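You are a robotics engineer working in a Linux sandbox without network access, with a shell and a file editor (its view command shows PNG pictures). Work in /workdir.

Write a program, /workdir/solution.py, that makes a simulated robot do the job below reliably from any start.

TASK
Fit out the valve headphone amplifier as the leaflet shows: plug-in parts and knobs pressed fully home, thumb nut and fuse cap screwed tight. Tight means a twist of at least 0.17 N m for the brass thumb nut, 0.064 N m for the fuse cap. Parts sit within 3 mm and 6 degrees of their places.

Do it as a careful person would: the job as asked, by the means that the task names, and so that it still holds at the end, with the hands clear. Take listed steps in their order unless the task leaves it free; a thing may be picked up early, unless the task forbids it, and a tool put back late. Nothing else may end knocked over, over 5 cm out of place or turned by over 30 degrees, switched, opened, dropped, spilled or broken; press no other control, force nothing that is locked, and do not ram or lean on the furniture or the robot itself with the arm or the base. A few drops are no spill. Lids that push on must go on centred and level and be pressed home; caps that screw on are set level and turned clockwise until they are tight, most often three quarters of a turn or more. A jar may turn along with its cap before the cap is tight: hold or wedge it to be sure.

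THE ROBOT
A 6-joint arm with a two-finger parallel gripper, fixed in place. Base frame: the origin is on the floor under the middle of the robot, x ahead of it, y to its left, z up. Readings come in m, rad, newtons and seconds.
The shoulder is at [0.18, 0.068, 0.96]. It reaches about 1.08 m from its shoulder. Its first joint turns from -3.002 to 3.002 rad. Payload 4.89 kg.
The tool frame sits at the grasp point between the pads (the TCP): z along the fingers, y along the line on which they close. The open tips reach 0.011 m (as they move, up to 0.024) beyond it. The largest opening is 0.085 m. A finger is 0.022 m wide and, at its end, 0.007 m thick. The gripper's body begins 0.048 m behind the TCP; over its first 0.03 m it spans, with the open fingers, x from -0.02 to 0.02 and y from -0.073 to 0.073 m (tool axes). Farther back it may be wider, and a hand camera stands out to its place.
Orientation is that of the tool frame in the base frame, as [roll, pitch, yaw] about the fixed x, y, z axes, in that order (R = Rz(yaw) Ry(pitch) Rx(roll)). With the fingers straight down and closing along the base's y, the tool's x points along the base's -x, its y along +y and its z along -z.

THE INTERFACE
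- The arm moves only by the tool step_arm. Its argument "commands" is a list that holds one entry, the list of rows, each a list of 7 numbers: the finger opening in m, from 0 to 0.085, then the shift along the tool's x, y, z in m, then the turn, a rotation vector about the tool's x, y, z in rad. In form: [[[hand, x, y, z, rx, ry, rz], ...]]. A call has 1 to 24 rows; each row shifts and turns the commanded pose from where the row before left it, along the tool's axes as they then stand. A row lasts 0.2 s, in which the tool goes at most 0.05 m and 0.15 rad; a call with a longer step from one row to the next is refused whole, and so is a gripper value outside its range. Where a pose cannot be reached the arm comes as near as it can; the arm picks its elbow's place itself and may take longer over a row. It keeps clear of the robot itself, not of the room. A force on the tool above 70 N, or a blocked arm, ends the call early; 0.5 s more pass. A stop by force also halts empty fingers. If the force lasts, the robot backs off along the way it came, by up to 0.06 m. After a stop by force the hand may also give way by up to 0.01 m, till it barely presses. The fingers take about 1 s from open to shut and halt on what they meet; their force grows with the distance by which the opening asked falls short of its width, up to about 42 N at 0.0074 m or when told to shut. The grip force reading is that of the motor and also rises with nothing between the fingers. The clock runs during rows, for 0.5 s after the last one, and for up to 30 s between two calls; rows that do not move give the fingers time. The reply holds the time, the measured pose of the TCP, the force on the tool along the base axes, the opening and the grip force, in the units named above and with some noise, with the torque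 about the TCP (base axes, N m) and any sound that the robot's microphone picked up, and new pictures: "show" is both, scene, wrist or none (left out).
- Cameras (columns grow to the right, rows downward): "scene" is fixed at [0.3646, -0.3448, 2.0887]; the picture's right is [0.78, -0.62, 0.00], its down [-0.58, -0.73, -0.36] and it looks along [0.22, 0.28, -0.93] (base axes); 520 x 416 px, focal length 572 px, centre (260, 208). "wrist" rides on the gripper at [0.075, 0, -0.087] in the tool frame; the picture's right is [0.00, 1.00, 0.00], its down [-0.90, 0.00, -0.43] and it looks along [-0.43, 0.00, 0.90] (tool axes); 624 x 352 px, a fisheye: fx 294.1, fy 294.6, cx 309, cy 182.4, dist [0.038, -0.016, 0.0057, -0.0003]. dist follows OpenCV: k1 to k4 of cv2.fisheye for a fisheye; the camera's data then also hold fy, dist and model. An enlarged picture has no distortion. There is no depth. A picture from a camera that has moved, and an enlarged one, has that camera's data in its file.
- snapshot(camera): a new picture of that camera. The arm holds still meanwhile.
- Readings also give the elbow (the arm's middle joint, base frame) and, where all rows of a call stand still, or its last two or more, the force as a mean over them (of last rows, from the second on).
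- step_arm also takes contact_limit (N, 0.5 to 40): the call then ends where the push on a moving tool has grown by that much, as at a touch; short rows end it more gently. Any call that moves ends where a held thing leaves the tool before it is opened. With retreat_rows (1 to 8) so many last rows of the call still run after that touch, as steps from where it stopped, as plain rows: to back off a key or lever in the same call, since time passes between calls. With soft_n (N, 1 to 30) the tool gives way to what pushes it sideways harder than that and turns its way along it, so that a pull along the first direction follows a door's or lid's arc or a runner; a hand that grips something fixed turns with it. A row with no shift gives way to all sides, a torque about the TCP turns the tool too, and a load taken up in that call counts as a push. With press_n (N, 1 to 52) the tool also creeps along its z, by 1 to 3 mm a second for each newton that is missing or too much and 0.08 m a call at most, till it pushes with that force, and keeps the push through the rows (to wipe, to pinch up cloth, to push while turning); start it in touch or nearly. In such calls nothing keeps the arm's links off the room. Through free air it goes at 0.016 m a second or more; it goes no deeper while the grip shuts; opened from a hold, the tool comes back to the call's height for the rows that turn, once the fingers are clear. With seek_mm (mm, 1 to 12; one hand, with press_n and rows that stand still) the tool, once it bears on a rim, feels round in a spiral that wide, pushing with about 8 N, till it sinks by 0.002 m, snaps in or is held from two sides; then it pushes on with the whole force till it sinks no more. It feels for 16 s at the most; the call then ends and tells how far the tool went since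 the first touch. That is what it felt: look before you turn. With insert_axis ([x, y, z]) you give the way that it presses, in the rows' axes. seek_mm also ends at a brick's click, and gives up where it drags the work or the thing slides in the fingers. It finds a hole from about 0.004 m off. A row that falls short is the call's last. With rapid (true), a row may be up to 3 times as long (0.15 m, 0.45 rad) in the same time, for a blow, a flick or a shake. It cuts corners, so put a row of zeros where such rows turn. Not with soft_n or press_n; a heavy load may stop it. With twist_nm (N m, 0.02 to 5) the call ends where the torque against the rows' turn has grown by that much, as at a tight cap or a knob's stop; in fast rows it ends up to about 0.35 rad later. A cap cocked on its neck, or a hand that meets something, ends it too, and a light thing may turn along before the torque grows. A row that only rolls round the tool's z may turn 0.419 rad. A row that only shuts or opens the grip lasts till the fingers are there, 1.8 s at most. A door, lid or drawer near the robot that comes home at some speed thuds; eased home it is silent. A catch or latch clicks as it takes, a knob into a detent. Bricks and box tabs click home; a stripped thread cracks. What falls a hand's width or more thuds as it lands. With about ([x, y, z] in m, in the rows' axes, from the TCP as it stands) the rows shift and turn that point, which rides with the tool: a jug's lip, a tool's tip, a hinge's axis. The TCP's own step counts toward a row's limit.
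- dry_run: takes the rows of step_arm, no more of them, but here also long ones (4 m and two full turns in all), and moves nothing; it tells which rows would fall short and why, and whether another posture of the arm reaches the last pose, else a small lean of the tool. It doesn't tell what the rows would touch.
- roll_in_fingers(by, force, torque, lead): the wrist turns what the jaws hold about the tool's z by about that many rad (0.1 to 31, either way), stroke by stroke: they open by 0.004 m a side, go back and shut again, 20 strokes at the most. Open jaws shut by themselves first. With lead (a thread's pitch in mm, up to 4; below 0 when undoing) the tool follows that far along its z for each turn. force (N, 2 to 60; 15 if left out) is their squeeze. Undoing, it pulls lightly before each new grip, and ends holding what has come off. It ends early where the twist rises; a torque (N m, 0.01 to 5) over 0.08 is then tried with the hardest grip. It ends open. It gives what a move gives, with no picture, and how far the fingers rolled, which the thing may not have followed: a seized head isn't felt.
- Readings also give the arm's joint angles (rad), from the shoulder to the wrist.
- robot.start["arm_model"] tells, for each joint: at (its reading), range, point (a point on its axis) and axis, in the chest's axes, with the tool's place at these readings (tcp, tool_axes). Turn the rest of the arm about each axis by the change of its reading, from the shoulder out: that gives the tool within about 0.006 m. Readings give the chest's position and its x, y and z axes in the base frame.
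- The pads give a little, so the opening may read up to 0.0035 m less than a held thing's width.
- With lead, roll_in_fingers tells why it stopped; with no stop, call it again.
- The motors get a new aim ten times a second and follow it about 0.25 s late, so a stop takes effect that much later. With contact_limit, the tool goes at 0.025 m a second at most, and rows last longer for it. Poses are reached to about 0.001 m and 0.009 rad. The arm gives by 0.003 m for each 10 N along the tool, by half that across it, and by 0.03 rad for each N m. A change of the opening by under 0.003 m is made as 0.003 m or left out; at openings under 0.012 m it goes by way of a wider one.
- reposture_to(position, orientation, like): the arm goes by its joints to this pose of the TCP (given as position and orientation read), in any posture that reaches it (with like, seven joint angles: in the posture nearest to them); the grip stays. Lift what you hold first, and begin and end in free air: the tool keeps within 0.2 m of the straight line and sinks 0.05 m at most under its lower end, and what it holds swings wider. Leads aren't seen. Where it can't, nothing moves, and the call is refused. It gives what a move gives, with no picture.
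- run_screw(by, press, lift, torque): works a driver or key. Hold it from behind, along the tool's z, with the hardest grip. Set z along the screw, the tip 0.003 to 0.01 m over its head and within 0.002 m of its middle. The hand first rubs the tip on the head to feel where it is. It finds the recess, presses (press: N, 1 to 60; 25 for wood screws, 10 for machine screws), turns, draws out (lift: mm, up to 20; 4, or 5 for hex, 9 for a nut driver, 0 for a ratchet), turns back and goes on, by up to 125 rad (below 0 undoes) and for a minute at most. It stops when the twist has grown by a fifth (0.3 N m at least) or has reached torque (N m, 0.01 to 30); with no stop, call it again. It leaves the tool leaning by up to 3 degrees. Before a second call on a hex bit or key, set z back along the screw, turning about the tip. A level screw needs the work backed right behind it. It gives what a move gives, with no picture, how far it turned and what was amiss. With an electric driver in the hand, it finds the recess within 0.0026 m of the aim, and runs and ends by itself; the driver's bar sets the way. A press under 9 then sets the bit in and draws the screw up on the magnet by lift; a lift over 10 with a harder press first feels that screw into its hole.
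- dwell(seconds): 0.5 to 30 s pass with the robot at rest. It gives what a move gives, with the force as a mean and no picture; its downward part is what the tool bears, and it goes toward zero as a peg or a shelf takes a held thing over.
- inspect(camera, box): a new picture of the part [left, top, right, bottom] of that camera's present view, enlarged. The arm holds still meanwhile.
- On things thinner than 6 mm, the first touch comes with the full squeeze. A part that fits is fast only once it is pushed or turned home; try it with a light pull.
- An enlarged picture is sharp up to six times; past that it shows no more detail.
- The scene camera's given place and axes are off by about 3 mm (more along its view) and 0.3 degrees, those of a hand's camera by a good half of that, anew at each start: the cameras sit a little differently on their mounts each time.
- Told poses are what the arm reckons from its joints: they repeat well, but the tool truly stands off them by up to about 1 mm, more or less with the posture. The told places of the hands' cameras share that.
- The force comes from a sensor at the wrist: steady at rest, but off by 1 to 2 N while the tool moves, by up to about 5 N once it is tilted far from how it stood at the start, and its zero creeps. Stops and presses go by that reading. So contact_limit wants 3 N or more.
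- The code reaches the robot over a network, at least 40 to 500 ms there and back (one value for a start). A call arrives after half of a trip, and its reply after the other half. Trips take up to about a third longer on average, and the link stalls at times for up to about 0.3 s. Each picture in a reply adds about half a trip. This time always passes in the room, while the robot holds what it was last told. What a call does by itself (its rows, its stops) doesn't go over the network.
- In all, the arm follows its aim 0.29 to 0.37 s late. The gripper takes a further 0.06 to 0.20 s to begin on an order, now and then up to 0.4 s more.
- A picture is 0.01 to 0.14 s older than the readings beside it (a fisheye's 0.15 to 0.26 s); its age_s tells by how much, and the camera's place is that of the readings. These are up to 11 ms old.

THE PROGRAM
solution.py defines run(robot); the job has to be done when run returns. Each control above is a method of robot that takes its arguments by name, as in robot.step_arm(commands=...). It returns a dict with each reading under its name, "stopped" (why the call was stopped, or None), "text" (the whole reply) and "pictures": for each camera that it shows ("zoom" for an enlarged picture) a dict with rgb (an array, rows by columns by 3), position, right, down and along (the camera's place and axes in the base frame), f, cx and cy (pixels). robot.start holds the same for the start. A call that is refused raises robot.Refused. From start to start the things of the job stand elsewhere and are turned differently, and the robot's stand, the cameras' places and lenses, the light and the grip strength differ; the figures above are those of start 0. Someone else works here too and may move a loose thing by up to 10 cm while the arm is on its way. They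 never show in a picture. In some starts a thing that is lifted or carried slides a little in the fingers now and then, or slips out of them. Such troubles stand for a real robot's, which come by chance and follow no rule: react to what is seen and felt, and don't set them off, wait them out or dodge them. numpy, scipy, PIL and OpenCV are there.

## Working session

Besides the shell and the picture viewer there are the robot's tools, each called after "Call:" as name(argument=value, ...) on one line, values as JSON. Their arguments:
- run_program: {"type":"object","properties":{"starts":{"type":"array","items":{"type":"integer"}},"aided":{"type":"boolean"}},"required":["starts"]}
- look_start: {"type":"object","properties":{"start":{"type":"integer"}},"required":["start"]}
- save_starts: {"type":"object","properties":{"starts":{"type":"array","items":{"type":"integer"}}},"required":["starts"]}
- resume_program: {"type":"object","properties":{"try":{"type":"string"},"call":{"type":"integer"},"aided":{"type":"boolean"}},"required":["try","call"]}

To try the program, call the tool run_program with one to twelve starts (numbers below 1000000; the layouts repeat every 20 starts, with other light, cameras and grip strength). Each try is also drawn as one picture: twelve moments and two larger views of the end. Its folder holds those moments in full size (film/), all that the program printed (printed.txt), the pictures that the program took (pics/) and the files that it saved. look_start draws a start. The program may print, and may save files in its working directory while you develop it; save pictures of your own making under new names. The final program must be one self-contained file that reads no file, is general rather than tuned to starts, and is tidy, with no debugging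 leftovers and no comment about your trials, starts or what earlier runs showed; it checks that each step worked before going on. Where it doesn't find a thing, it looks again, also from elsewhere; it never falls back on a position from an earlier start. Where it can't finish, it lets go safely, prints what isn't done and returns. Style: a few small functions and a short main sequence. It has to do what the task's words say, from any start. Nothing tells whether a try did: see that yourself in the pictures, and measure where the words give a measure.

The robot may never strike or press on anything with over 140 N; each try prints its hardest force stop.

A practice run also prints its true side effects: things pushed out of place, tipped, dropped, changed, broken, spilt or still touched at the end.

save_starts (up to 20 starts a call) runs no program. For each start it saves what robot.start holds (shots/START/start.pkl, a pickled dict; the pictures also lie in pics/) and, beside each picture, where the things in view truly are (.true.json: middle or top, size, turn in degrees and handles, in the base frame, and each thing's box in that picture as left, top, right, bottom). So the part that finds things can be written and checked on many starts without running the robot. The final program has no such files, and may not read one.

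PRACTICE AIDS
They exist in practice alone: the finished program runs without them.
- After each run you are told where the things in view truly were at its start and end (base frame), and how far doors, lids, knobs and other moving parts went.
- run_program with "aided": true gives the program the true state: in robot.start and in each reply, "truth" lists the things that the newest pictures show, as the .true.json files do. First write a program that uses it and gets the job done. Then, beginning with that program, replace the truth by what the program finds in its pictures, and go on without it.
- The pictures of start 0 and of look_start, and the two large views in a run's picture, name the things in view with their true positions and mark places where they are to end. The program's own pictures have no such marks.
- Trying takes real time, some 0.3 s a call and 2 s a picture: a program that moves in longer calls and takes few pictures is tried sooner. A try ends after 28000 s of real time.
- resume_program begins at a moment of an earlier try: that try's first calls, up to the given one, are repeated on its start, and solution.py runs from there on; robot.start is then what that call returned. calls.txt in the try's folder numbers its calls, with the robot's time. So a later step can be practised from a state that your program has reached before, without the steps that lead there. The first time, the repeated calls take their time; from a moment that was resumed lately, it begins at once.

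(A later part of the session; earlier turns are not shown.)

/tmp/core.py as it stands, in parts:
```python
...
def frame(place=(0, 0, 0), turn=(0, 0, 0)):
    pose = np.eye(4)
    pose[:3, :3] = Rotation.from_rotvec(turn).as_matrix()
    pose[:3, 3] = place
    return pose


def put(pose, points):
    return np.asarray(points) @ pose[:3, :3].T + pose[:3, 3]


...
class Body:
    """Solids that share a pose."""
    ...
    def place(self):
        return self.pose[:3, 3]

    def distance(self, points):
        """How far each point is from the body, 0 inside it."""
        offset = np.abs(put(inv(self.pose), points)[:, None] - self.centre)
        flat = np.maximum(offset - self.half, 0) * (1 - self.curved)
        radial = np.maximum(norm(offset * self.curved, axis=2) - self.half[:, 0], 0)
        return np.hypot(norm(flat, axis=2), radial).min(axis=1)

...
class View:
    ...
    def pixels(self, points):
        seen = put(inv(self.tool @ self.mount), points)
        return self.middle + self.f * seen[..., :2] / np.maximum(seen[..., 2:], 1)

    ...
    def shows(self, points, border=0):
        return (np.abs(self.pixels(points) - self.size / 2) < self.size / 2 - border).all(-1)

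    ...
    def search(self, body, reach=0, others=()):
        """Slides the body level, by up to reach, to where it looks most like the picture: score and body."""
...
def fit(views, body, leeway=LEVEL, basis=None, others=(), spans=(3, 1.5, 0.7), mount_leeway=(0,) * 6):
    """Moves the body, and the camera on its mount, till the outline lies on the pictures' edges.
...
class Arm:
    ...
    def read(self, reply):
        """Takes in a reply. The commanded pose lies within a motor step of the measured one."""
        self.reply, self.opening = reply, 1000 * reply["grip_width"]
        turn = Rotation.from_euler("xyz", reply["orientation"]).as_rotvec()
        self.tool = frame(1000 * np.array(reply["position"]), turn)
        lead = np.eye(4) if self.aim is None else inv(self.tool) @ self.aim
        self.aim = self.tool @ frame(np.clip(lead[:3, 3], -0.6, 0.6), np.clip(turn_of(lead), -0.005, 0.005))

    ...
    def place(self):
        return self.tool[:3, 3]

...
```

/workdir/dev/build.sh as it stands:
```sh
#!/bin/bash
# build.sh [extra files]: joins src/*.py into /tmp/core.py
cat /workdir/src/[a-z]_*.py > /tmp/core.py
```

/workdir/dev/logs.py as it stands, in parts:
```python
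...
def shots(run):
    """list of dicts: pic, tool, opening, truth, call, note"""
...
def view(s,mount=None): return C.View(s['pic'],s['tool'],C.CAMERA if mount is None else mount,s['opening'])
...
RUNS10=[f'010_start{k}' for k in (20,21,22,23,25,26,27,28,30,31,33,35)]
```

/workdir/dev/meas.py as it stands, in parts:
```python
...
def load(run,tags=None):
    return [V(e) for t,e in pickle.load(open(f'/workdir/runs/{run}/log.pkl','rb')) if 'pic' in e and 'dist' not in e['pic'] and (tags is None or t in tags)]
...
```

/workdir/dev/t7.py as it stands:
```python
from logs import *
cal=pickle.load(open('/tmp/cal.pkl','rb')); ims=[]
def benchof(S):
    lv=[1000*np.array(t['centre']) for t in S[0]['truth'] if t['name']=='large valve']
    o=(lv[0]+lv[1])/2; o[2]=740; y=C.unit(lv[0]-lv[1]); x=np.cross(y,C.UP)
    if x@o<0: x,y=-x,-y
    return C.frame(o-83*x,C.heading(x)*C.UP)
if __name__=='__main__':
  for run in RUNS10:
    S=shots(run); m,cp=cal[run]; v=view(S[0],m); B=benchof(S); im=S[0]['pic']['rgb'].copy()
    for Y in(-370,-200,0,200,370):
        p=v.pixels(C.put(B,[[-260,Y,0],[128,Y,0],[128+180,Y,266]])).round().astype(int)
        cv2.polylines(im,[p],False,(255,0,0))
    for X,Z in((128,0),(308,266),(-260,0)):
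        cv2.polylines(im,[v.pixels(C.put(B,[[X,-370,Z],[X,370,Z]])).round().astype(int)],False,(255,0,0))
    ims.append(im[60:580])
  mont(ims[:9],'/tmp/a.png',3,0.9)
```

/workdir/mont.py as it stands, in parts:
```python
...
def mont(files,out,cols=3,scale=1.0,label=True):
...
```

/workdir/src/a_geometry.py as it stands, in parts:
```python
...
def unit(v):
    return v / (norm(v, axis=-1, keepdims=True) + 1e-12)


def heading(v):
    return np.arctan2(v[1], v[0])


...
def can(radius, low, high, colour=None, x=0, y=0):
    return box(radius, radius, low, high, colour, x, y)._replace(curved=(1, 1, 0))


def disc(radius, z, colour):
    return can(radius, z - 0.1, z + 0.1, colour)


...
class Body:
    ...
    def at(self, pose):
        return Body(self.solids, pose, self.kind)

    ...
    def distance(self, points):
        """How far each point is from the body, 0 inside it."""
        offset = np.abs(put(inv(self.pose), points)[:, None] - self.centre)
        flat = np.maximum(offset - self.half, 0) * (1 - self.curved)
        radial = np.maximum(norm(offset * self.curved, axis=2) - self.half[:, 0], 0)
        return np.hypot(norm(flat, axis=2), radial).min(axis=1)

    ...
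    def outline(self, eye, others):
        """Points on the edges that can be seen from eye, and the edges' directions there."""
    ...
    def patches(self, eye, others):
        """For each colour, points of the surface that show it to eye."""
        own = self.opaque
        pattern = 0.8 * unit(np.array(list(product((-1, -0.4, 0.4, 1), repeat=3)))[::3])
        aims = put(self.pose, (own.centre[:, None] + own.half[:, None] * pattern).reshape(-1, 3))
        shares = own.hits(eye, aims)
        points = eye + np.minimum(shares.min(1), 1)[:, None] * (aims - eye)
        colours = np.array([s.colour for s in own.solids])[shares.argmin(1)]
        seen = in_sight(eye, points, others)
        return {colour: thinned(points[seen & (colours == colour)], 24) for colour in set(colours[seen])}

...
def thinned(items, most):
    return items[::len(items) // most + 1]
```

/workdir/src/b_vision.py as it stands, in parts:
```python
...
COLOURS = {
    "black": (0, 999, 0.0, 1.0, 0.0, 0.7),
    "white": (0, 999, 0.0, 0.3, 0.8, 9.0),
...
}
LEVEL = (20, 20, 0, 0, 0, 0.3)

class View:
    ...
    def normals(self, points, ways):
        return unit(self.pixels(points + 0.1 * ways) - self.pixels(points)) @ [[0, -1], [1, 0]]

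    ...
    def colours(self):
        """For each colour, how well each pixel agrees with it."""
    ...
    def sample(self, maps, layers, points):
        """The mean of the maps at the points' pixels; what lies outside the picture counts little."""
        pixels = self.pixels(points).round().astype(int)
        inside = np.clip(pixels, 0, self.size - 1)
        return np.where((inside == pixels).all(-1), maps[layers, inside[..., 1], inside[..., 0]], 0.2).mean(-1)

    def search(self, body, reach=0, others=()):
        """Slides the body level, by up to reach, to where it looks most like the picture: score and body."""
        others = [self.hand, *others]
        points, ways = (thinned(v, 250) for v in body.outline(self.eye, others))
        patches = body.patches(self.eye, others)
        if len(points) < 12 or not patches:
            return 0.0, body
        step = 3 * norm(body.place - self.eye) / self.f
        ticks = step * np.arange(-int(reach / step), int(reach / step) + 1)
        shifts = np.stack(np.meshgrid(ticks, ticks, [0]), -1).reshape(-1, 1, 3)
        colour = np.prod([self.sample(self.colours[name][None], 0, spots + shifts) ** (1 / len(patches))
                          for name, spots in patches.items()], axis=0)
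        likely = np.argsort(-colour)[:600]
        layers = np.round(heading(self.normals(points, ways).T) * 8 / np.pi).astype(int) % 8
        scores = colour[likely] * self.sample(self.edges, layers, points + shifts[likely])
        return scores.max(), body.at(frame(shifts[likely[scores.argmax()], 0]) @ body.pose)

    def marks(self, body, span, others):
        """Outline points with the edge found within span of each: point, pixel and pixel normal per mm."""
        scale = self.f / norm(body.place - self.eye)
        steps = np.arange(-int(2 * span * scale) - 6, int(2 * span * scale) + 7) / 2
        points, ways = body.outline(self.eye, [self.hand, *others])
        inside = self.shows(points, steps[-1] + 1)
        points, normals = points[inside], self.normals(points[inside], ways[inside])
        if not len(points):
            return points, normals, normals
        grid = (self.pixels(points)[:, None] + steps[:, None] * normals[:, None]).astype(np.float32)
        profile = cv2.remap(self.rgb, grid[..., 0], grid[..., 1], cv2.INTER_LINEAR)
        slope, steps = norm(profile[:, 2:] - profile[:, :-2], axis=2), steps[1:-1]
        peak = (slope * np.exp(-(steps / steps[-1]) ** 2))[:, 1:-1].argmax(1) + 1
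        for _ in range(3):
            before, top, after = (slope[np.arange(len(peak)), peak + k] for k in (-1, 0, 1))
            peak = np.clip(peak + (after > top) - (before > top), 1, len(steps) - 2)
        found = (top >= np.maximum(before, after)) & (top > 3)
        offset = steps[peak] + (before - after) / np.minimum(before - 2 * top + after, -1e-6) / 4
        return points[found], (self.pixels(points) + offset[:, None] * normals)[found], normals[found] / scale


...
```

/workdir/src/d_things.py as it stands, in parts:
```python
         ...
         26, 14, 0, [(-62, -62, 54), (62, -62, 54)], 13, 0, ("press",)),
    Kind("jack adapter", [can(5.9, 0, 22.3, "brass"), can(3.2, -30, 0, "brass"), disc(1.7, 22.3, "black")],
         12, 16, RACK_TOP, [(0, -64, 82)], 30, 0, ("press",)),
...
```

```bash
cd /workdir/dev; cat > t9.py <<'E'
from logs import *
from t7 import benchof
import time
from multiprocessing import Pool
cal=pickle.load(open('/tmp/cal.pkl','rb'))
def one(run):
    cv2.setNumThreads(1)
    S=shots(run); m,cp=cal[run]; ch=C.Body(C.CHASSIS,cp); vs=[view(s,m) for s in S[5:]]; B=benchof(S); t0=time.time()
    racks=[C.fit(vs,C.Body(C.RACK,B@C.frame((0,y,0))),others=[ch]) for y in(215,-215)]; oth=[ch,*racks]
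    T={(t['name'],tuple(t['centre'])):t for s in S for t in s['truth']}
    parts=[b for b in map(body_of,T.values()) if b is not None and b.kind]
    lines=[]
    for kind in C.LEAFLET:
        if kind.rest: spots=[r.pose@C.frame((x,0,kind.rest),np.pi/2*C.UP) for r in racks for x in range(-100,101,20)]; reach=10
        else: spots=[B@C.frame((x,y,0),a*C.UP) for x in range(-250,251,100) for y in range(-350,351,100) for a in (np.radians(np.arange(0,90,10)) if kind.turns else [0])]; reach=50
        found=[]
        for p in spots:
            for v in vs:
                if v.shows(p[:3,3]): found.append(v.search(C.Body(kind.solids,p,kind),reach,oth))
        found.sort(key=lambda x:-x[0]); keep=[]
        for sc,b in found:
            if all(np.linalg.norm(b.place-k.place)>kind.grip for _,k in keep) and min(o.distance(b.place[None]+[0,0,15])[0] for o in oth)>(5 if not kind.rest else -1): keep.append((sc,b))
            if len(keep)>=len(kind.places)+2: break
        L=[]
        for sc,b in keep:
            d=min([np.linalg.norm(p.place[:2]-b.place[:2]) for p in parts if p.kind is kind]+[99]); near=min(parts,key=lambda p:np.linalg.norm(p.place[:2]-b.place[:2]))
            L.append('%.2f:%s'%(sc,'OK%.0f'%d if d<6 else (near.kind.name[:4]+near.kind.name[-2:] if np.linalg.norm(near.place[:2]-b.place[:2])<30 else '-')))
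        lines.append(kind.name[:5]+kind.name[-3:]+' '+' '.join(L))
    return run+' %.0fs\n   '%(time.time()-t0)+' | '.join(lines)
with Pool(2) as p:
    for r in p.imap(one,RUNS10): print(r)
E
OMP_NUM_THREADS=1 python3 t9.py
```

```text
010_start20 17s
   transver 0.75:OK1 0.31:- 0.24:- | thumbnut 0.74:OK2 0.34:- 0.31:- | fuseuse 0.86:smalve 0.86:largve 0.85:smalve | fuse cap 0.93:OK0 0.57:- 0.21:- | capactor 0.71:OK1 0.69:smalve 0.55:OK2 0.05:largve | smalllve 0.91:OK1 0.89:OK1 0.77:capaor 0.71:capaor | valveeen 0.91:OK3 0.86:OK2 0.38:- 0.28:- | largelve 0.85:OK1 0.81:OK2 0.57:smalve 0.48:smalve | knobnob 0.93:OK0 0.92:OK2 0.49:- 0.41:- | jack ter 0.30:largve 0.24:smalve 0.21:smalve
010_start21 17s
   transver 0.79:OK3 0.39:- 0.38:- | thumbnut 0.82:OK1 0.48:- 0.36:- | fuseuse 0.96:smalve 0.93:smalve 0.83:OK2 | fuse cap 0.92:OK2 0.60:- 0.28:- | capactor 0.75:OK1 0.72:OK1 0.13:smalve 0.10:smalve | smalllve 0.95:OK1 0.91:OK1 0.75:capaor 0.73:capaor | valveeen 0.87:OK2 0.81:OK1 0.30:- 0.29:- | largelve 0.85:OK2 0.84:OK1 0.48:smalve 0.47:smalve | knobnob 0.90:OK2 0.87:OK2 0.42:- 0.41:fuseap | jack ter 0.37:OK2 0.36:smalve 0.36:smalve
010_start22 17s
   transver 0.67:OK1 0.45:- 0.40:- | thumbnut 0.91:OK1 0.37:- 0.37:- | fuseuse 0.96:smalve 0.85:smalve 0.83:largve | fuse cap 0.89:OK1 0.56:- 0.13:- | capactor 0.89:OK2 0.85:OK1 0.11:smalve 0.10:smalve | smalllve 0.92:OK0 0.85:OK1 0.74:capaor 0.69:capaor | valveeen 0.76:OK1 0.67:OK1 0.25:- 0.25:- | largelve 0.75:OK1 0.65:OK1 0.50:smalve 0.48:smalve | knobnob 0.92:OK1 0.91:OK1 0.39:- 0.39:- | jack ter 0.30:smalve 0.29:smalve 0.26:smalve
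010_start23 16s
   transver 0.64:OK1 0.57:- 0.41:- | thumbnut 0.95:OK1 0.37:- 0.35:- | fuseuse 0.94:smalve 0.90:OK0 0.90:smalve | fuse cap 0.93:OK0 0.57:- 0.10:- | capactor 0.81:OK3 0.75:OK3 0.65:smalve 0.12:smalve | smalllve 0.85:OK1 0.84:OK0 0.75:capaor 0.72:capaor | valveeen 0.72:OK0 0.29:valven 0.29:- 0.24:- | largelve 0.80:OK1 0.62:OK1 0.59:smalve 0.50:smalve | knobnob 0.93:OK1 0.92:OK0 0.62:- 0.47:- | jack ter 0.40:smalve 0.39:smalve 0.32:smalve
010_start25 17s
   transver 0.64:OK1 0.52:- 0.50:fuseap | thumbnut 0.94:OK2 0.43:- 0.38:- | fuseuse 0.88:OK1 0.88:smalve 0.88:smalve | fuse cap 0.95:OK1 0.59:- 0.19:- | capactor 0.82:OK1 0.80:OK1 0.65:smalve 0.14:smalve | smalllve 0.88:OK2 0.86:OK1 0.68:capaor 0.60:largve | valveeen 0.86:OK1 0.69:OK1 0.32:- 0.26:- | largelve 0.82:OK2 0.57:OK1 0.57:smalve 0.49:smalve | knobnob 0.93:OK2 0.88:OK1 0.43:- 0.41:- | jack ter 0.41:OK2 0.32:smalve 0.32:smalve
010_start26 16s
   transver 0.66:OK1 0.33:- 0.31:- | thumbnut 0.92:OK1 0.32:- 0.31:- | fuseuse 0.95:smalve 0.86:OK1 0.84:smalve | fuse cap 0.88:OK1 0.56:- 0.12:- | capactor 0.85:OK2 0.85:OK2 0.65:smalve 0.14:smalve | smalllve 0.93:OK0 0.89:OK1 0.72:capaor 0.64:capaor | valveeen 0.89:OK1 0.71:OK1 0.27:- 0.25:- | largelve 0.82:OK0 0.77:OK0 0.60:smalve 0.56:smalve | knobnob 0.94:OK1 0.92:OK1 0.45:- 0.45:- | jack ter 0.28:OK2 0.25:smalve 0.24:smalve
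010_start27 16s
   transver 0.74:OK1 0.27:- 0.23:- | thumbnut 0.60:- 0.39:- 0.37:- | fuseuse 0.94:smalve 0.84:smalve 0.83:largve | fuse cap 0.91:OK2 0.60:- 0.28:- | capactor 0.80:OK1 0.76:OK1 0.11:smalve 0.05:smalve | smalllve 0.92:OK2 0.84:OK0 0.75:capaor 0.74:capaor | valveeen 0.66:OK0 0.29:- 0.27:- 0.26:- | largelve 0.80:OK1 0.79:OK2 0.56:smalve 0.53:smalve | knobnob 0.90:OK1 0.90:OK1 0.51:- 0.42:- | jack ter 0.38:largve 0.26:smalve 0.25:smalve
010_start28 17s
   transver 0.75:OK0 0.33:- 0.28:- | thumbnut 0.88:OK2 0.35:- 0.27:- | fuseuse 0.92:smalve 0.90:OK1 0.85:smalve | fuse cap 0.93:OK0 0.55:- 0.13:fuseap | capactor 0.87:OK2 0.84:OK2 0.65:smalve 0.49:smalve | smalllve 0.88:OK0 0.86:OK0 0.64:capaor 0.61:largve | valveeen 0.68:OK0 0.44:OK4 0.35:- 0.32:- | largelve 0.83:OK2 0.82:OK2 0.58:smalve 0.53:smalve | knobnob 0.93:OK1 0.92:OK2 0.53:- 0.45:- | jack ter 0.39:OK1 0.28:fusese 0.22:smalve
010_start30 16s
   transver 0.80:OK1 0.40:- 0.39:- | thumbnut 0.43:- 0.38:- 0.28:- | fuseuse 0.90:OK0 0.88:smalve 0.85:smalve | fuse cap 0.59:- 0.57:OK4 0.14:- | capactor 0.92:OK1 0.85:OK2 0.16:capaor 0.12:smalve | smalllve 0.96:OK0 0.86:OK2 0.70:capaor 0.64:largve | valveeen 0.71:OK1 0.63:OK0 0.34:capaor 0.31:- | largelve 0.81:OK1 0.68:smalve 0.64:OK1 0.51:smalve | knobnob 0.93:OK1 0.91:OK1 0.85:- 0.52:- | jack ter 0.25:smalve 0.24:capaor 0.24:smalve
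010_start31 15s
   transver 0.87:OK1 0.55:- 0.46:- | thumbnut 0.48:thumut 0.42:- 0.37:- | fuseuse 0.92:smalve 0.90:largve 0.87:largve | fuse cap 0.92:OK1 0.58:- 0.09:- | capactor 0.67:smalve 0.66:OK1 0.66:smalve 0.11:- | smalllve 0.88:OK1 0.85:OK1 0.77:capaor 0.61:largve | valveeen 0.31:valven 0.31:- 0.27:OK6 0.26:- | largelve 0.83:OK1 0.83:OK1 0.63:smalve 0.63:smalve | knobnob 0.91:OK1 0.89:OK1 0.46:- 0.44:- | jack ter 0.45:smalve 0.42:smalve 0.40:smalve
010_start33 15s
   transver 0.67:OK2 0.51:- 0.47:- | thumbnut 0.94:OK1 0.37:- 0.36:- | fuseuse 0.93:smalve 0.89:OK1 0.89:largve | fuse cap 0.93:OK1 0.61:- 0.25:- | capactor 0.89:OK2 0.66:smalve 0.51:smalve 0.12:- | smalllve 0.88:OK1 0.88:OK1 0.76:capaor 0.63:largve | valveeen 0.92:OK2 0.56:OK2 0.38:- 0.26:- | largelve 0.80:OK0 0.77:OK1 0.63:smalve 0.62:smalve | knobnob 0.96:OK1 0.93:OK2 0.40:- 0.40:- | jack ter 0.51:OK1 0.38:smalve 0.38:-
010_start35 15s
   transver 0.81:OK1 0.36:- 0.35:thumut | thumbnut 0.94:OK1 0.40:- 0.33:- | fuseuse 0.92:smalve 0.90:OK1 0.86:largve | fuse cap 0.92:OK1 0.51:- 0.12:- | capactor 0.91:OK0 0.33:- 0.20:smalve 0.16:smalve | smalllve 0.94:OK0 0.93:OK1 0.67:largve 0.58:largve | valveeen 0.70:OK0 0.60:OK1 0.30:- 0.21:- | largelve 0.87:OK0 0.79:OK1 0.57:smalve 0.51:smalve | knobnob 0.96:OK0 0.93:OK1 0.49:- 0.46:- | jack ter 0.62:OK0 0.43:smalve 0.37:smalve
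```

```bash
cd /workdir/dev; cat > t10.py <<'E'
from logs import *
from t7 import benchof
cal=pickle.load(open('/tmp/cal.pkl','rb')); ims=[]
want=sys.argv[1:]
for run in RUNS10:
    S=shots(run); m,cp=cal[run]; ch=C.Body(C.CHASSIS,cp); vs=[view(s,m) for s in S[5:]]
    T={(t['name'],tuple(t['centre'])):t for s in S for t in s['truth']}
    parts=[b for b in map(body_of,T.values()) if b is not None and b.kind]
    for b in parts:
        if b.kind.name in want:
            for s,v in zip(S[5:],vs):
                if v.shows(b.place+[0,0,10],10):
                    sc,f=v.search(b,3,[ch]); c=v.pixels(b.place+[0,0,(b.centre+b.half)[:,2].max()/2]).round().astype(int); h=50
                    im=np.pad(s['pic']['rgb'],((h,h),(h,h),(0,0)))[max(c[1],0):c[1]+2*h,max(c[0],0):c[0]+2*h].copy()
                    if im.shape[:2]!=(100,100): continue
                    cv2.putText(im,'%s %.2f'%(run[-2:],sc),(2,96),0,0.4,(255,255,255)); ims.append((sc,im))
ims.sort(key=lambda x:x[0]); print(len(ims)); mont([i for _,i in ims[:128]],'/tmp/a.png',16,1,label=False)
E
python3 t10.py "thumb nut" "valve screen" "jack adapter" "fuse cap"
```

```text
89
```

View /tmp/a.png

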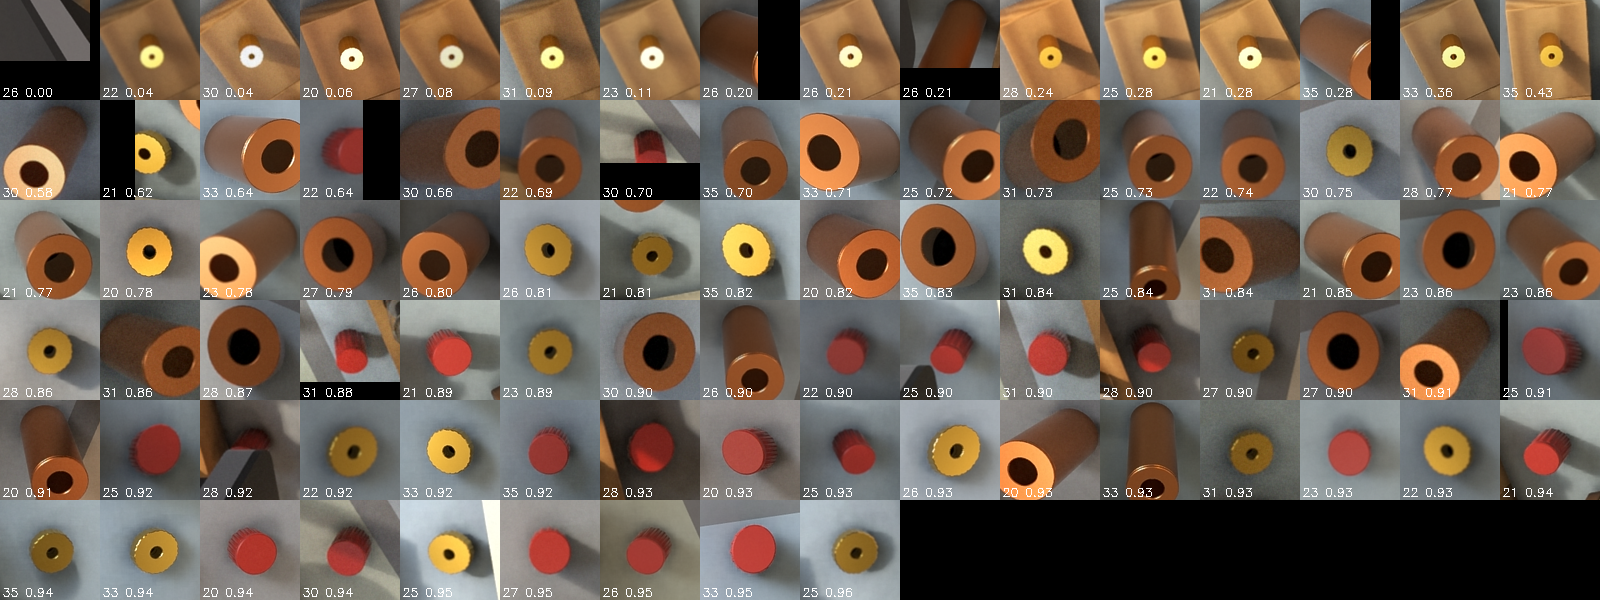

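```bash
cd /workdir; python3 - <<'E'
s=open('src/a_geometry.py').read()
s=s.replace('''        pattern = 0.8 * unit(np.array(list(product((-1, -0.4, 0.4, 1), repeat=3)))[::3])
''','''        z = np.linspace(-0.95, 0.95, 30)
        pattern = 0.87 * np.c_[np.sqrt(1 - z * z) * np.cos(37 * z), np.sqrt(1 - z * z) * np.sin(37 * z), z].reshape(-1, 3)
''')
s=s.replace("np.c_[np.sqrt(1 - z * z) * np.cos(37 * z), np.sqrt(1 - z * z) * np.sin(37 * z), z].reshape(-1, 3)","unit(np.c_[np.cos(37 * z), np.sin(37 * z), z / np.sqrt(1 - z * z)])")
s=s.replace('''        """How far each point is from the body, 0 inside it."""''','''        """How far each point is from each solid, 0 inside it."""''').replace("return np.hypot(norm(flat, axis=2), radial).min(axis=1)","return np.hypot(norm(flat, axis=2), radial)")
open('src/a_geometry.py','w').write(s)
s=open('src/b_vision.py').read()
a=s.index('    def search('); b=s.index('    def marks(')
s=s[:a]+'''    def search(self, body, reach=3, others=()):
        """Slides the body level, by up to reach, to where it looks most like the picture: score and body."""
        if reach > 8:
            body = self.slide(body, reach, [])[1]
        return self.slide(body, min(reach, 4), [self.hand, *others])

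    def slide(self, body, reach, others):
        points, ways = (thinned(v, 250) for v in body.outline(self.eye, others))
        patches = body.patches(self.eye, others)
        if not len(points) or not patches:
            return UNSEEN, body
        step = 3 * norm(body.place - self.eye) / self.f
        ticks = step * np.arange(-int(reach / step), int(reach / step) + 1)
        shifts = np.stack(np.meshgrid(ticks, ticks, [0]), -1).reshape(-1, 1, 3)
        colour = np.prod([self.sample(self.colours[name][None], 0, spots + shifts) ** (1 / len(patches))
                          for name, spots in patches.items()], axis=0)
        likely = np.argsort(-colour)[:600]
        layers = np.round(heading(self.normals(points, ways).T) * 8 / np.pi).astype(int) % 8
        scores = colour[likely] * self.sample(self.edges, layers, points + shifts[likely])
        score = np.average([scores.max(), UNSEEN], weights=[len(points), 12])
        return score, body.at(frame(shifts[likely[scores.argmax()], 0]) @ body.pose)

'''+s[b:]
s=s.replace("inside[..., 0]], 0.2).mean(-1)","inside[..., 0]], UNSEEN).mean(-1)").replace('LEVEL = (20','UNSEEN = 0.2\nLEVEL = (20')
s=s.replace('''    "black": (0''','''    "any": (0, 999, 0.0, 1.0, 0.0, 9.0),\n    "black": (0''')
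open('src/b_vision.py','w').write(s)
s=open('src/d_things.py').read()
s=s.replace('''[can(5.9, 0, 22.3, "brass"), can(3.2, -30, 0, "brass"), disc(1.7, 22.3, "black")]''','''[can(5.9, 0, 22.3, "brass"), disc(5.9, 22.3, "any"), disc(1.7, 22.4, "any"),
                          can(3.2, -30, 0, "brass")]''')
open('src/d_things.py','w').write(s)
s=open('dev/t9.py').read()
s=s.replace("if v.shows(p[:3,3]):","if v.shows(p[:3,3],-2*reach):").replace("[0] for o in oth)",".min() for o in oth)")
s=s.replace("L.append('%.2f:%s'%(sc,","L.append('%.2f/%.2f:%s'%(sc,np.mean([v.search(b,3,oth)[0] for v in vs if v.shows(b.place,20)]+[.5]),")
s=s.replace("len(kind.places)+2","len(kind.places)+1")
open('dev/t9.py','w').write(s)
E
dev/build.sh; cd dev; OMP_NUM_THREADS=1 python3 t9.py
```

```text
010_start20 23s
   transver 0.74/0.62:OK1 0.25/0.38:- | thumbnut 0.70/0.60:OK2 0.32/0.31:- | fuseuse 0.70/0.53:smalve 0.70/0.52:smalve | fuse cap 0.85/0.73:OK0 0.52/0.51:- | capactor 0.67/0.59:OK1 0.52/0.50:OK1 0.20/0.18:largve | smalllve 0.82/0.69:OK2 0.82/0.69:OK2 0.71/0.61:capaor | valveeen 0.83/0.67:OK1 0.80/0.66:OK1 0.33/0.32:- | largelve 0.78/0.50:OK1 0.77/0.50:OK2 0.45/0.43:smalve | knobnob 0.85/0.71:OK1 0.80/0.65:OK0 0.36/0.43:- | jack ter 0.60/0.42:smalve 0.58/0.42:smalve
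010_start21 23s
   transver 0.78/0.64:OK1 0.36/0.43:- | thumbnut 0.75/0.62:OK1 0.43/0.47:- | fuseuse 0.77/0.57:smalve 0.75/0.48:smalve | fuse cap 0.85/0.72:OK2 0.55/0.52:- | capactor 0.68/0.57:OK1 0.66/0.55:OK1 0.20/0.20:smalve | smalllve 0.87/0.73:OK1 0.83/0.59:OK1 0.68/0.59:capaor | valveeen 0.80/0.68:OK0 0.69/0.59:OK1 0.28/0.39:- | largelve 0.79/0.52:OK2 0.77/0.64:OK1 0.58/0.36:smalve | knobnob 0.88/0.69:OK1 0.84/0.71:OK2 0.51/0.30:- | jack ter 0.71/0.60:OK1 0.69/0.41:smalve
010_start22 24s
   transver 0.63/0.55:OK1 0.40/0.27:- | thumbnut 0.84/0.74:OK1 0.35/0.29:- | fuseuse 0.76/0.57:smalve 0.75/0.62:largve | fuse cap 0.82/0.65:OK1 0.50/0.50:- | capactor 0.80/0.67:OK0 0.77/0.64:OK1 0.20/0.19:smalve | smalllve 0.83/0.71:OK0 0.79/0.56:OK1 0.69/0.62:capaor | valveeen 0.62/0.56:OK1 0.59/0.54:OK1 0.25/0.38:- | largelve 0.70/0.60:OK1 0.63/0.46:OK1 0.47/0.39:smalve | knobnob 0.83/0.72:OK1 0.79/0.64:OK2 0.39/0.40:- | jack ter 0.75/0.62:OK0 0.65/0.47:smalve
010_start23 24s
   transver 0.70/0.60:OK1 0.50/0.38:- | thumbnut 0.79/0.65:OK2 0.32/0.44:- | fuseuse 0.75/0.55:smalve 0.71/0.61:OK0 | fuse cap 0.85/0.67:OK0 0.51/0.51:- | capactor 0.73/0.61:OK2 0.71/0.60:OK2 0.20/0.18:smalve | smalllve 0.79/0.70:OK1 0.77/0.67:OK1 0.71/0.63:capaor | valveeen 0.77/0.64:OK0 0.30/0.31:valven 0.26/0.38:- | largelve 0.73/0.63:OK0 0.61/0.44:OK1 0.50/0.41:smalve | knobnob 0.87/0.73:OK1 0.87/0.72:OK0 0.43/0.46:- | jack ter 0.73/0.61:OK1 0.70/0.50:smalve
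010_start25 24s
   transver 0.70/0.60:OK1 0.35/0.27:- | thumbnut 0.86/0.74:OK2 0.38/0.45:- | fuseuse 0.74/0.59:smalve 0.70/0.60:OK1 | fuse cap 0.84/0.76:OK2 0.53/0.51:- | capactor 0.75/0.61:OK1 0.71/0.59:OK1 0.20/0.18:largve | smalllve 0.80/0.67:OK2 0.80/0.65:OK1 0.62/0.58:capaor | valveeen 0.79/0.67:OK1 0.60/0.55:OK1 0.35/0.43:- | largelve 0.75/0.62:OK2 0.55/0.42:OK1 0.54/0.37:smalve | knobnob 0.88/0.72:OK2 0.84/0.66:OK2 0.49/0.50:- | jack ter 0.74/0.62:OK2 0.71/0.50:smalve
010_start26 24s
   transver 0.81/0.66:OK1 0.32/0.30:- | thumbnut 0.83/0.71:OK1 0.30/0.40:- | fuseuse 0.75/0.57:smalve 0.69/0.60:OK1 | fuse cap 0.84/0.67:OK1 0.50/0.50:- | capactor 0.77/0.63:OK0 0.75/0.56:OK2 0.20/0.18:smalve | smalllve 0.85/0.73:OK0 0.83/0.68:OK1 0.66/0.58:capaor | valveeen 0.80/0.65:OK1 0.73/0.37:OK1 0.24/0.37:- | largelve 0.75/0.50:OK0 0.73/0.61:OK0 0.48/0.42:smalve | knobnob 0.89/0.76:OK1 0.79/0.65:OK2 0.45/0.48:- | jack ter 0.66/0.44:smalve 0.62/0.42:smalve
010_start27 26s
   transver 0.73/0.62:OK1 0.34/0.41:- | thumbnut 0.36/0.30:- 0.34/0.35:- | fuseuse 0.76/0.55:smalve 0.66/0.54:smalve | fuse cap 0.84/0.67:OK1 0.53/0.51:- | capactor 0.69/0.59:OK1 0.67/0.51:OK0 0.20/0.18:smalve | smalllve 0.84/0.71:OK1 0.78/0.69:OK0 0.70/0.53:capaor | valveeen 0.72/0.61:OK0 0.35/0.37:- 0.30/0.32:- | largelve 0.74/0.62:OK1 0.72/0.49:OK1 0.50/0.48:smalve | knobnob 0.83/0.72:OK1 0.79/0.64:OK1 0.45/0.48:- | jack ter 0.67/0.45:smalve 0.46/0.48:OK1
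010_start28 25s
   transver 0.73/0.49:OK0 0.33/0.42:- | thumbnut 0.82/0.66:OK2 0.34/0.29:- | fuseuse 0.74/0.56:smalve 0.71/0.61:OK0 | fuse cap 0.84/0.71:OK0 0.51/0.51:- | capactor 0.81/0.66:OK0 0.76/0.57:OK1 0.20/0.18:largve | smalllve 0.81/0.69:OK0 0.81/0.67:OK0 0.58/0.54:largve | valveeen 0.85/0.66:OK1 0.72/0.61:OK0 0.36/0.43:- | largelve 0.78/0.49:OK1 0.76/0.50:OK1 0.45/0.37:capaor | knobnob 0.88/0.74:OK1 0.82/0.69:OK2 0.47/0.19:- | jack ter 0.72/0.45:smalve 0.65/0.44:smalve
010_start30 25s
   transver 0.77/0.63:OK1 0.38/0.44:- | thumbnut 0.39/0.31:- 0.36/0.30:- | fuseuse 0.72/0.61:OK0 0.72/0.58:smalve | fuse cap 0.85/0.66:OK1 0.52/0.51:- | capactor 0.86/0.68:OK1 0.84/0.57:OK2 0.20/0.19:smalve | smalllve 0.87/0.72:OK0 0.80/0.70:OK1 0.69/0.47:capaor | valveeen 0.82/0.67:OK0 0.65/0.58:OK0 0.40/0.45:capaor | largelve 0.77/0.63:OK1 0.68/0.48:OK1 0.54/0.42:smalve | knobnob 0.88/0.74:OK2 0.79/0.64:OK1 0.42/0.39:- | jack ter 0.73/0.49:smalve 0.61/0.55:OK1
010_start31 25s
   transver 0.88/0.68:OK0 0.48/0.31:- | thumbnut 0.67/0.69:OK4 0.38/0.44:- | fuseuse 0.72/0.55:smalve 0.70/0.48:smalve | fuse cap 0.82/0.71:OK1 0.54/0.52:- | capactor 0.60/0.52:OK1 0.20/0.18:largve 0.13/0.32:- | smalllve 0.82/0.69:OK1 0.81/0.65:OK1 0.73/0.59:capaor | valveeen 0.64/0.64:OK3 0.34/0.42:- 0.28/0.30:valven | largelve 0.79/0.65:OK2 0.77/0.50:OK1 0.48/0.44:smalve | knobnob 0.83/0.70:OK1 0.82/0.57:OK1 0.41/0.44:- | jack ter 0.71/0.60:OK0 0.69/0.48:smalve
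010_start33 25s
   transver 0.68/0.59:OK1 0.47/0.36:- | thumbnut 0.88/0.75:OK1 0.39/0.45:- | fuseuse 0.77/0.61:smalve 0.72/0.57:smalve | fuse cap 0.83/0.67:OK1 0.52/0.51:- | capactor 0.82/0.59:OK2 0.25/0.25:smalve 0.20/0.18:smalve | smalllve 0.82/0.69:OK1 0.81/0.68:OK1 0.71/0.59:capaor | valveeen 0.85/0.68:OK1 0.58/0.55:OK0 0.34/0.42:- | largelve 0.75/0.49:OK1 0.72/0.61:OK0 0.50/0.38:smalve | knobnob 0.86/0.75:OK1 0.85/0.68:OK1 0.44/0.33:- | jack ter 0.76/0.63:OK1 0.66/0.41:smalve
010_start35 26s
   transver 0.79/0.64:OK1 0.33/0.42:- | thumbnut 0.87/0.73:OK1 0.37/0.44:- | fuseuse 0.74/0.44:smalve 0.72/0.61:OK1 | fuse cap 0.83/0.67:OK1 0.49/0.50:- | capactor 0.86/0.68:OK0 0.28/0.29:- 0.20/0.19:smalve | smalllve 0.87/0.72:OK0 0.86/0.72:OK1 0.57/0.45:largve | valveeen 0.72/0.49:OK0 0.60/0.55:OK1 0.33/0.42:- | largelve 0.76/0.63:OK0 0.67/0.48:OK1 0.56/0.42:smalve | knobnob 0.89/0.74:OK0 0.84/0.75:OK2 0.41/0.40:- | jack ter 0.76/0.63:OK1 0.69/0.50:smalve
```

```bash
cd /workdir/dev; cat > t11.py <<'E'
from logs import *
from t7 import benchof
cal=pickle.load(open('/tmp/cal.pkl','rb')); ims=[]
for run,name in(('010_start27','thumb nut'),('010_start27','valve screen'),('010_start30','thumb nut'),('010_start23','valve screen'),('010_start31','valve screen')):
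    S=shots(run); m,cp=cal[run]; ch=C.Body(C.CHASSIS,cp); vs=[view(s,m) for s in S[5:]]; B=benchof(S)
    T={(t['name'],tuple(t['centre'])):t for s in S for t in s['truth']}
    for b in [b for b in map(body_of,T.values()) if b is not None and b.kind and b.kind.name==name]:
        p=C.put(np.linalg.inv(B),b.place); c=np.array([np.round((p[0]-50)/100)*100+50,np.round((p[1]-50)/100)*100+50,0])
        for v in vs:
            if v.shows(b.place):
                r=v.slide(b.at(B@C.frame(c)),50,[]); r2=v.search(b.at(B@C.frame(c)),50,[ch])
                print(run,name,p,c,'%.2f'%v.search(b)[0],'%.2f'%r[0],r[1].place-b.place,'%.2f'%r2[0],v.shows(C.put(B,c),-100))
E
python3 t11.py
```

```text
010_start27 thumb nut [-98.73 310.42  -0.05] [-50. 350.   0.] 0.85 0.15 [13.89  3.65  0.05] 0.27 True
010_start27 valve screen [-211.86    0.71    0.05] [-250.   50.    0.] 0.85 0.13 [ 2.51 15.21 -0.05] 0.11 True
010_start27 valve screen [-182.87  185.26    0.05] [-150.  150.    0.] 0.74 0.60 [ 0.15 -0.37 -0.05] 0.72 True
010_start30 thumb nut [-201.96    2.12   -0.05] [-250.   50.    0.] 0.75 0.06 [-32.35  80.36   0.05] 0.06 True
010_start23 valve screen [-103.68  114.55    0.05] [-150.  150.    0.] 0.75 0.17 [-0.38  8.48 -0.05] 0.25 True
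010_start23 valve screen [-103.68  114.55    0.05] [-150.  150.    0.] 0.76 0.10 [17.37  9.63 -0.05] 0.14 True
010_start23 valve screen [-210.45   43.13    0.05] [-250.   50.    0.] 0.81 0.68 [ 0.32  0.38 -0.05] 0.77 True
010_start31 valve screen [-116.92  -98.31    0.05] [-150.  -50.    0.] 0.77 0.22 [-18.35  11.14  -0.05] 0.21 True
010_start31 valve screen [-116.92  -98.31    0.05] [-150.  -50.    0.] 0.76 0.30 [ 1.52 19.1  -0.05] 0.28 True
010_start31 valve screen [-203.93 -118.68    0.05] [-250. -150.    0.] 0.62 0.25 [-5.9   1.29 -0.05] 0.53 True
010_start31 valve screen [-203.93 -118.68    0.05] [-250. -150.    0.] 0.72 0.24 [-6.15  0.62 -0.05] 0.64 True
```

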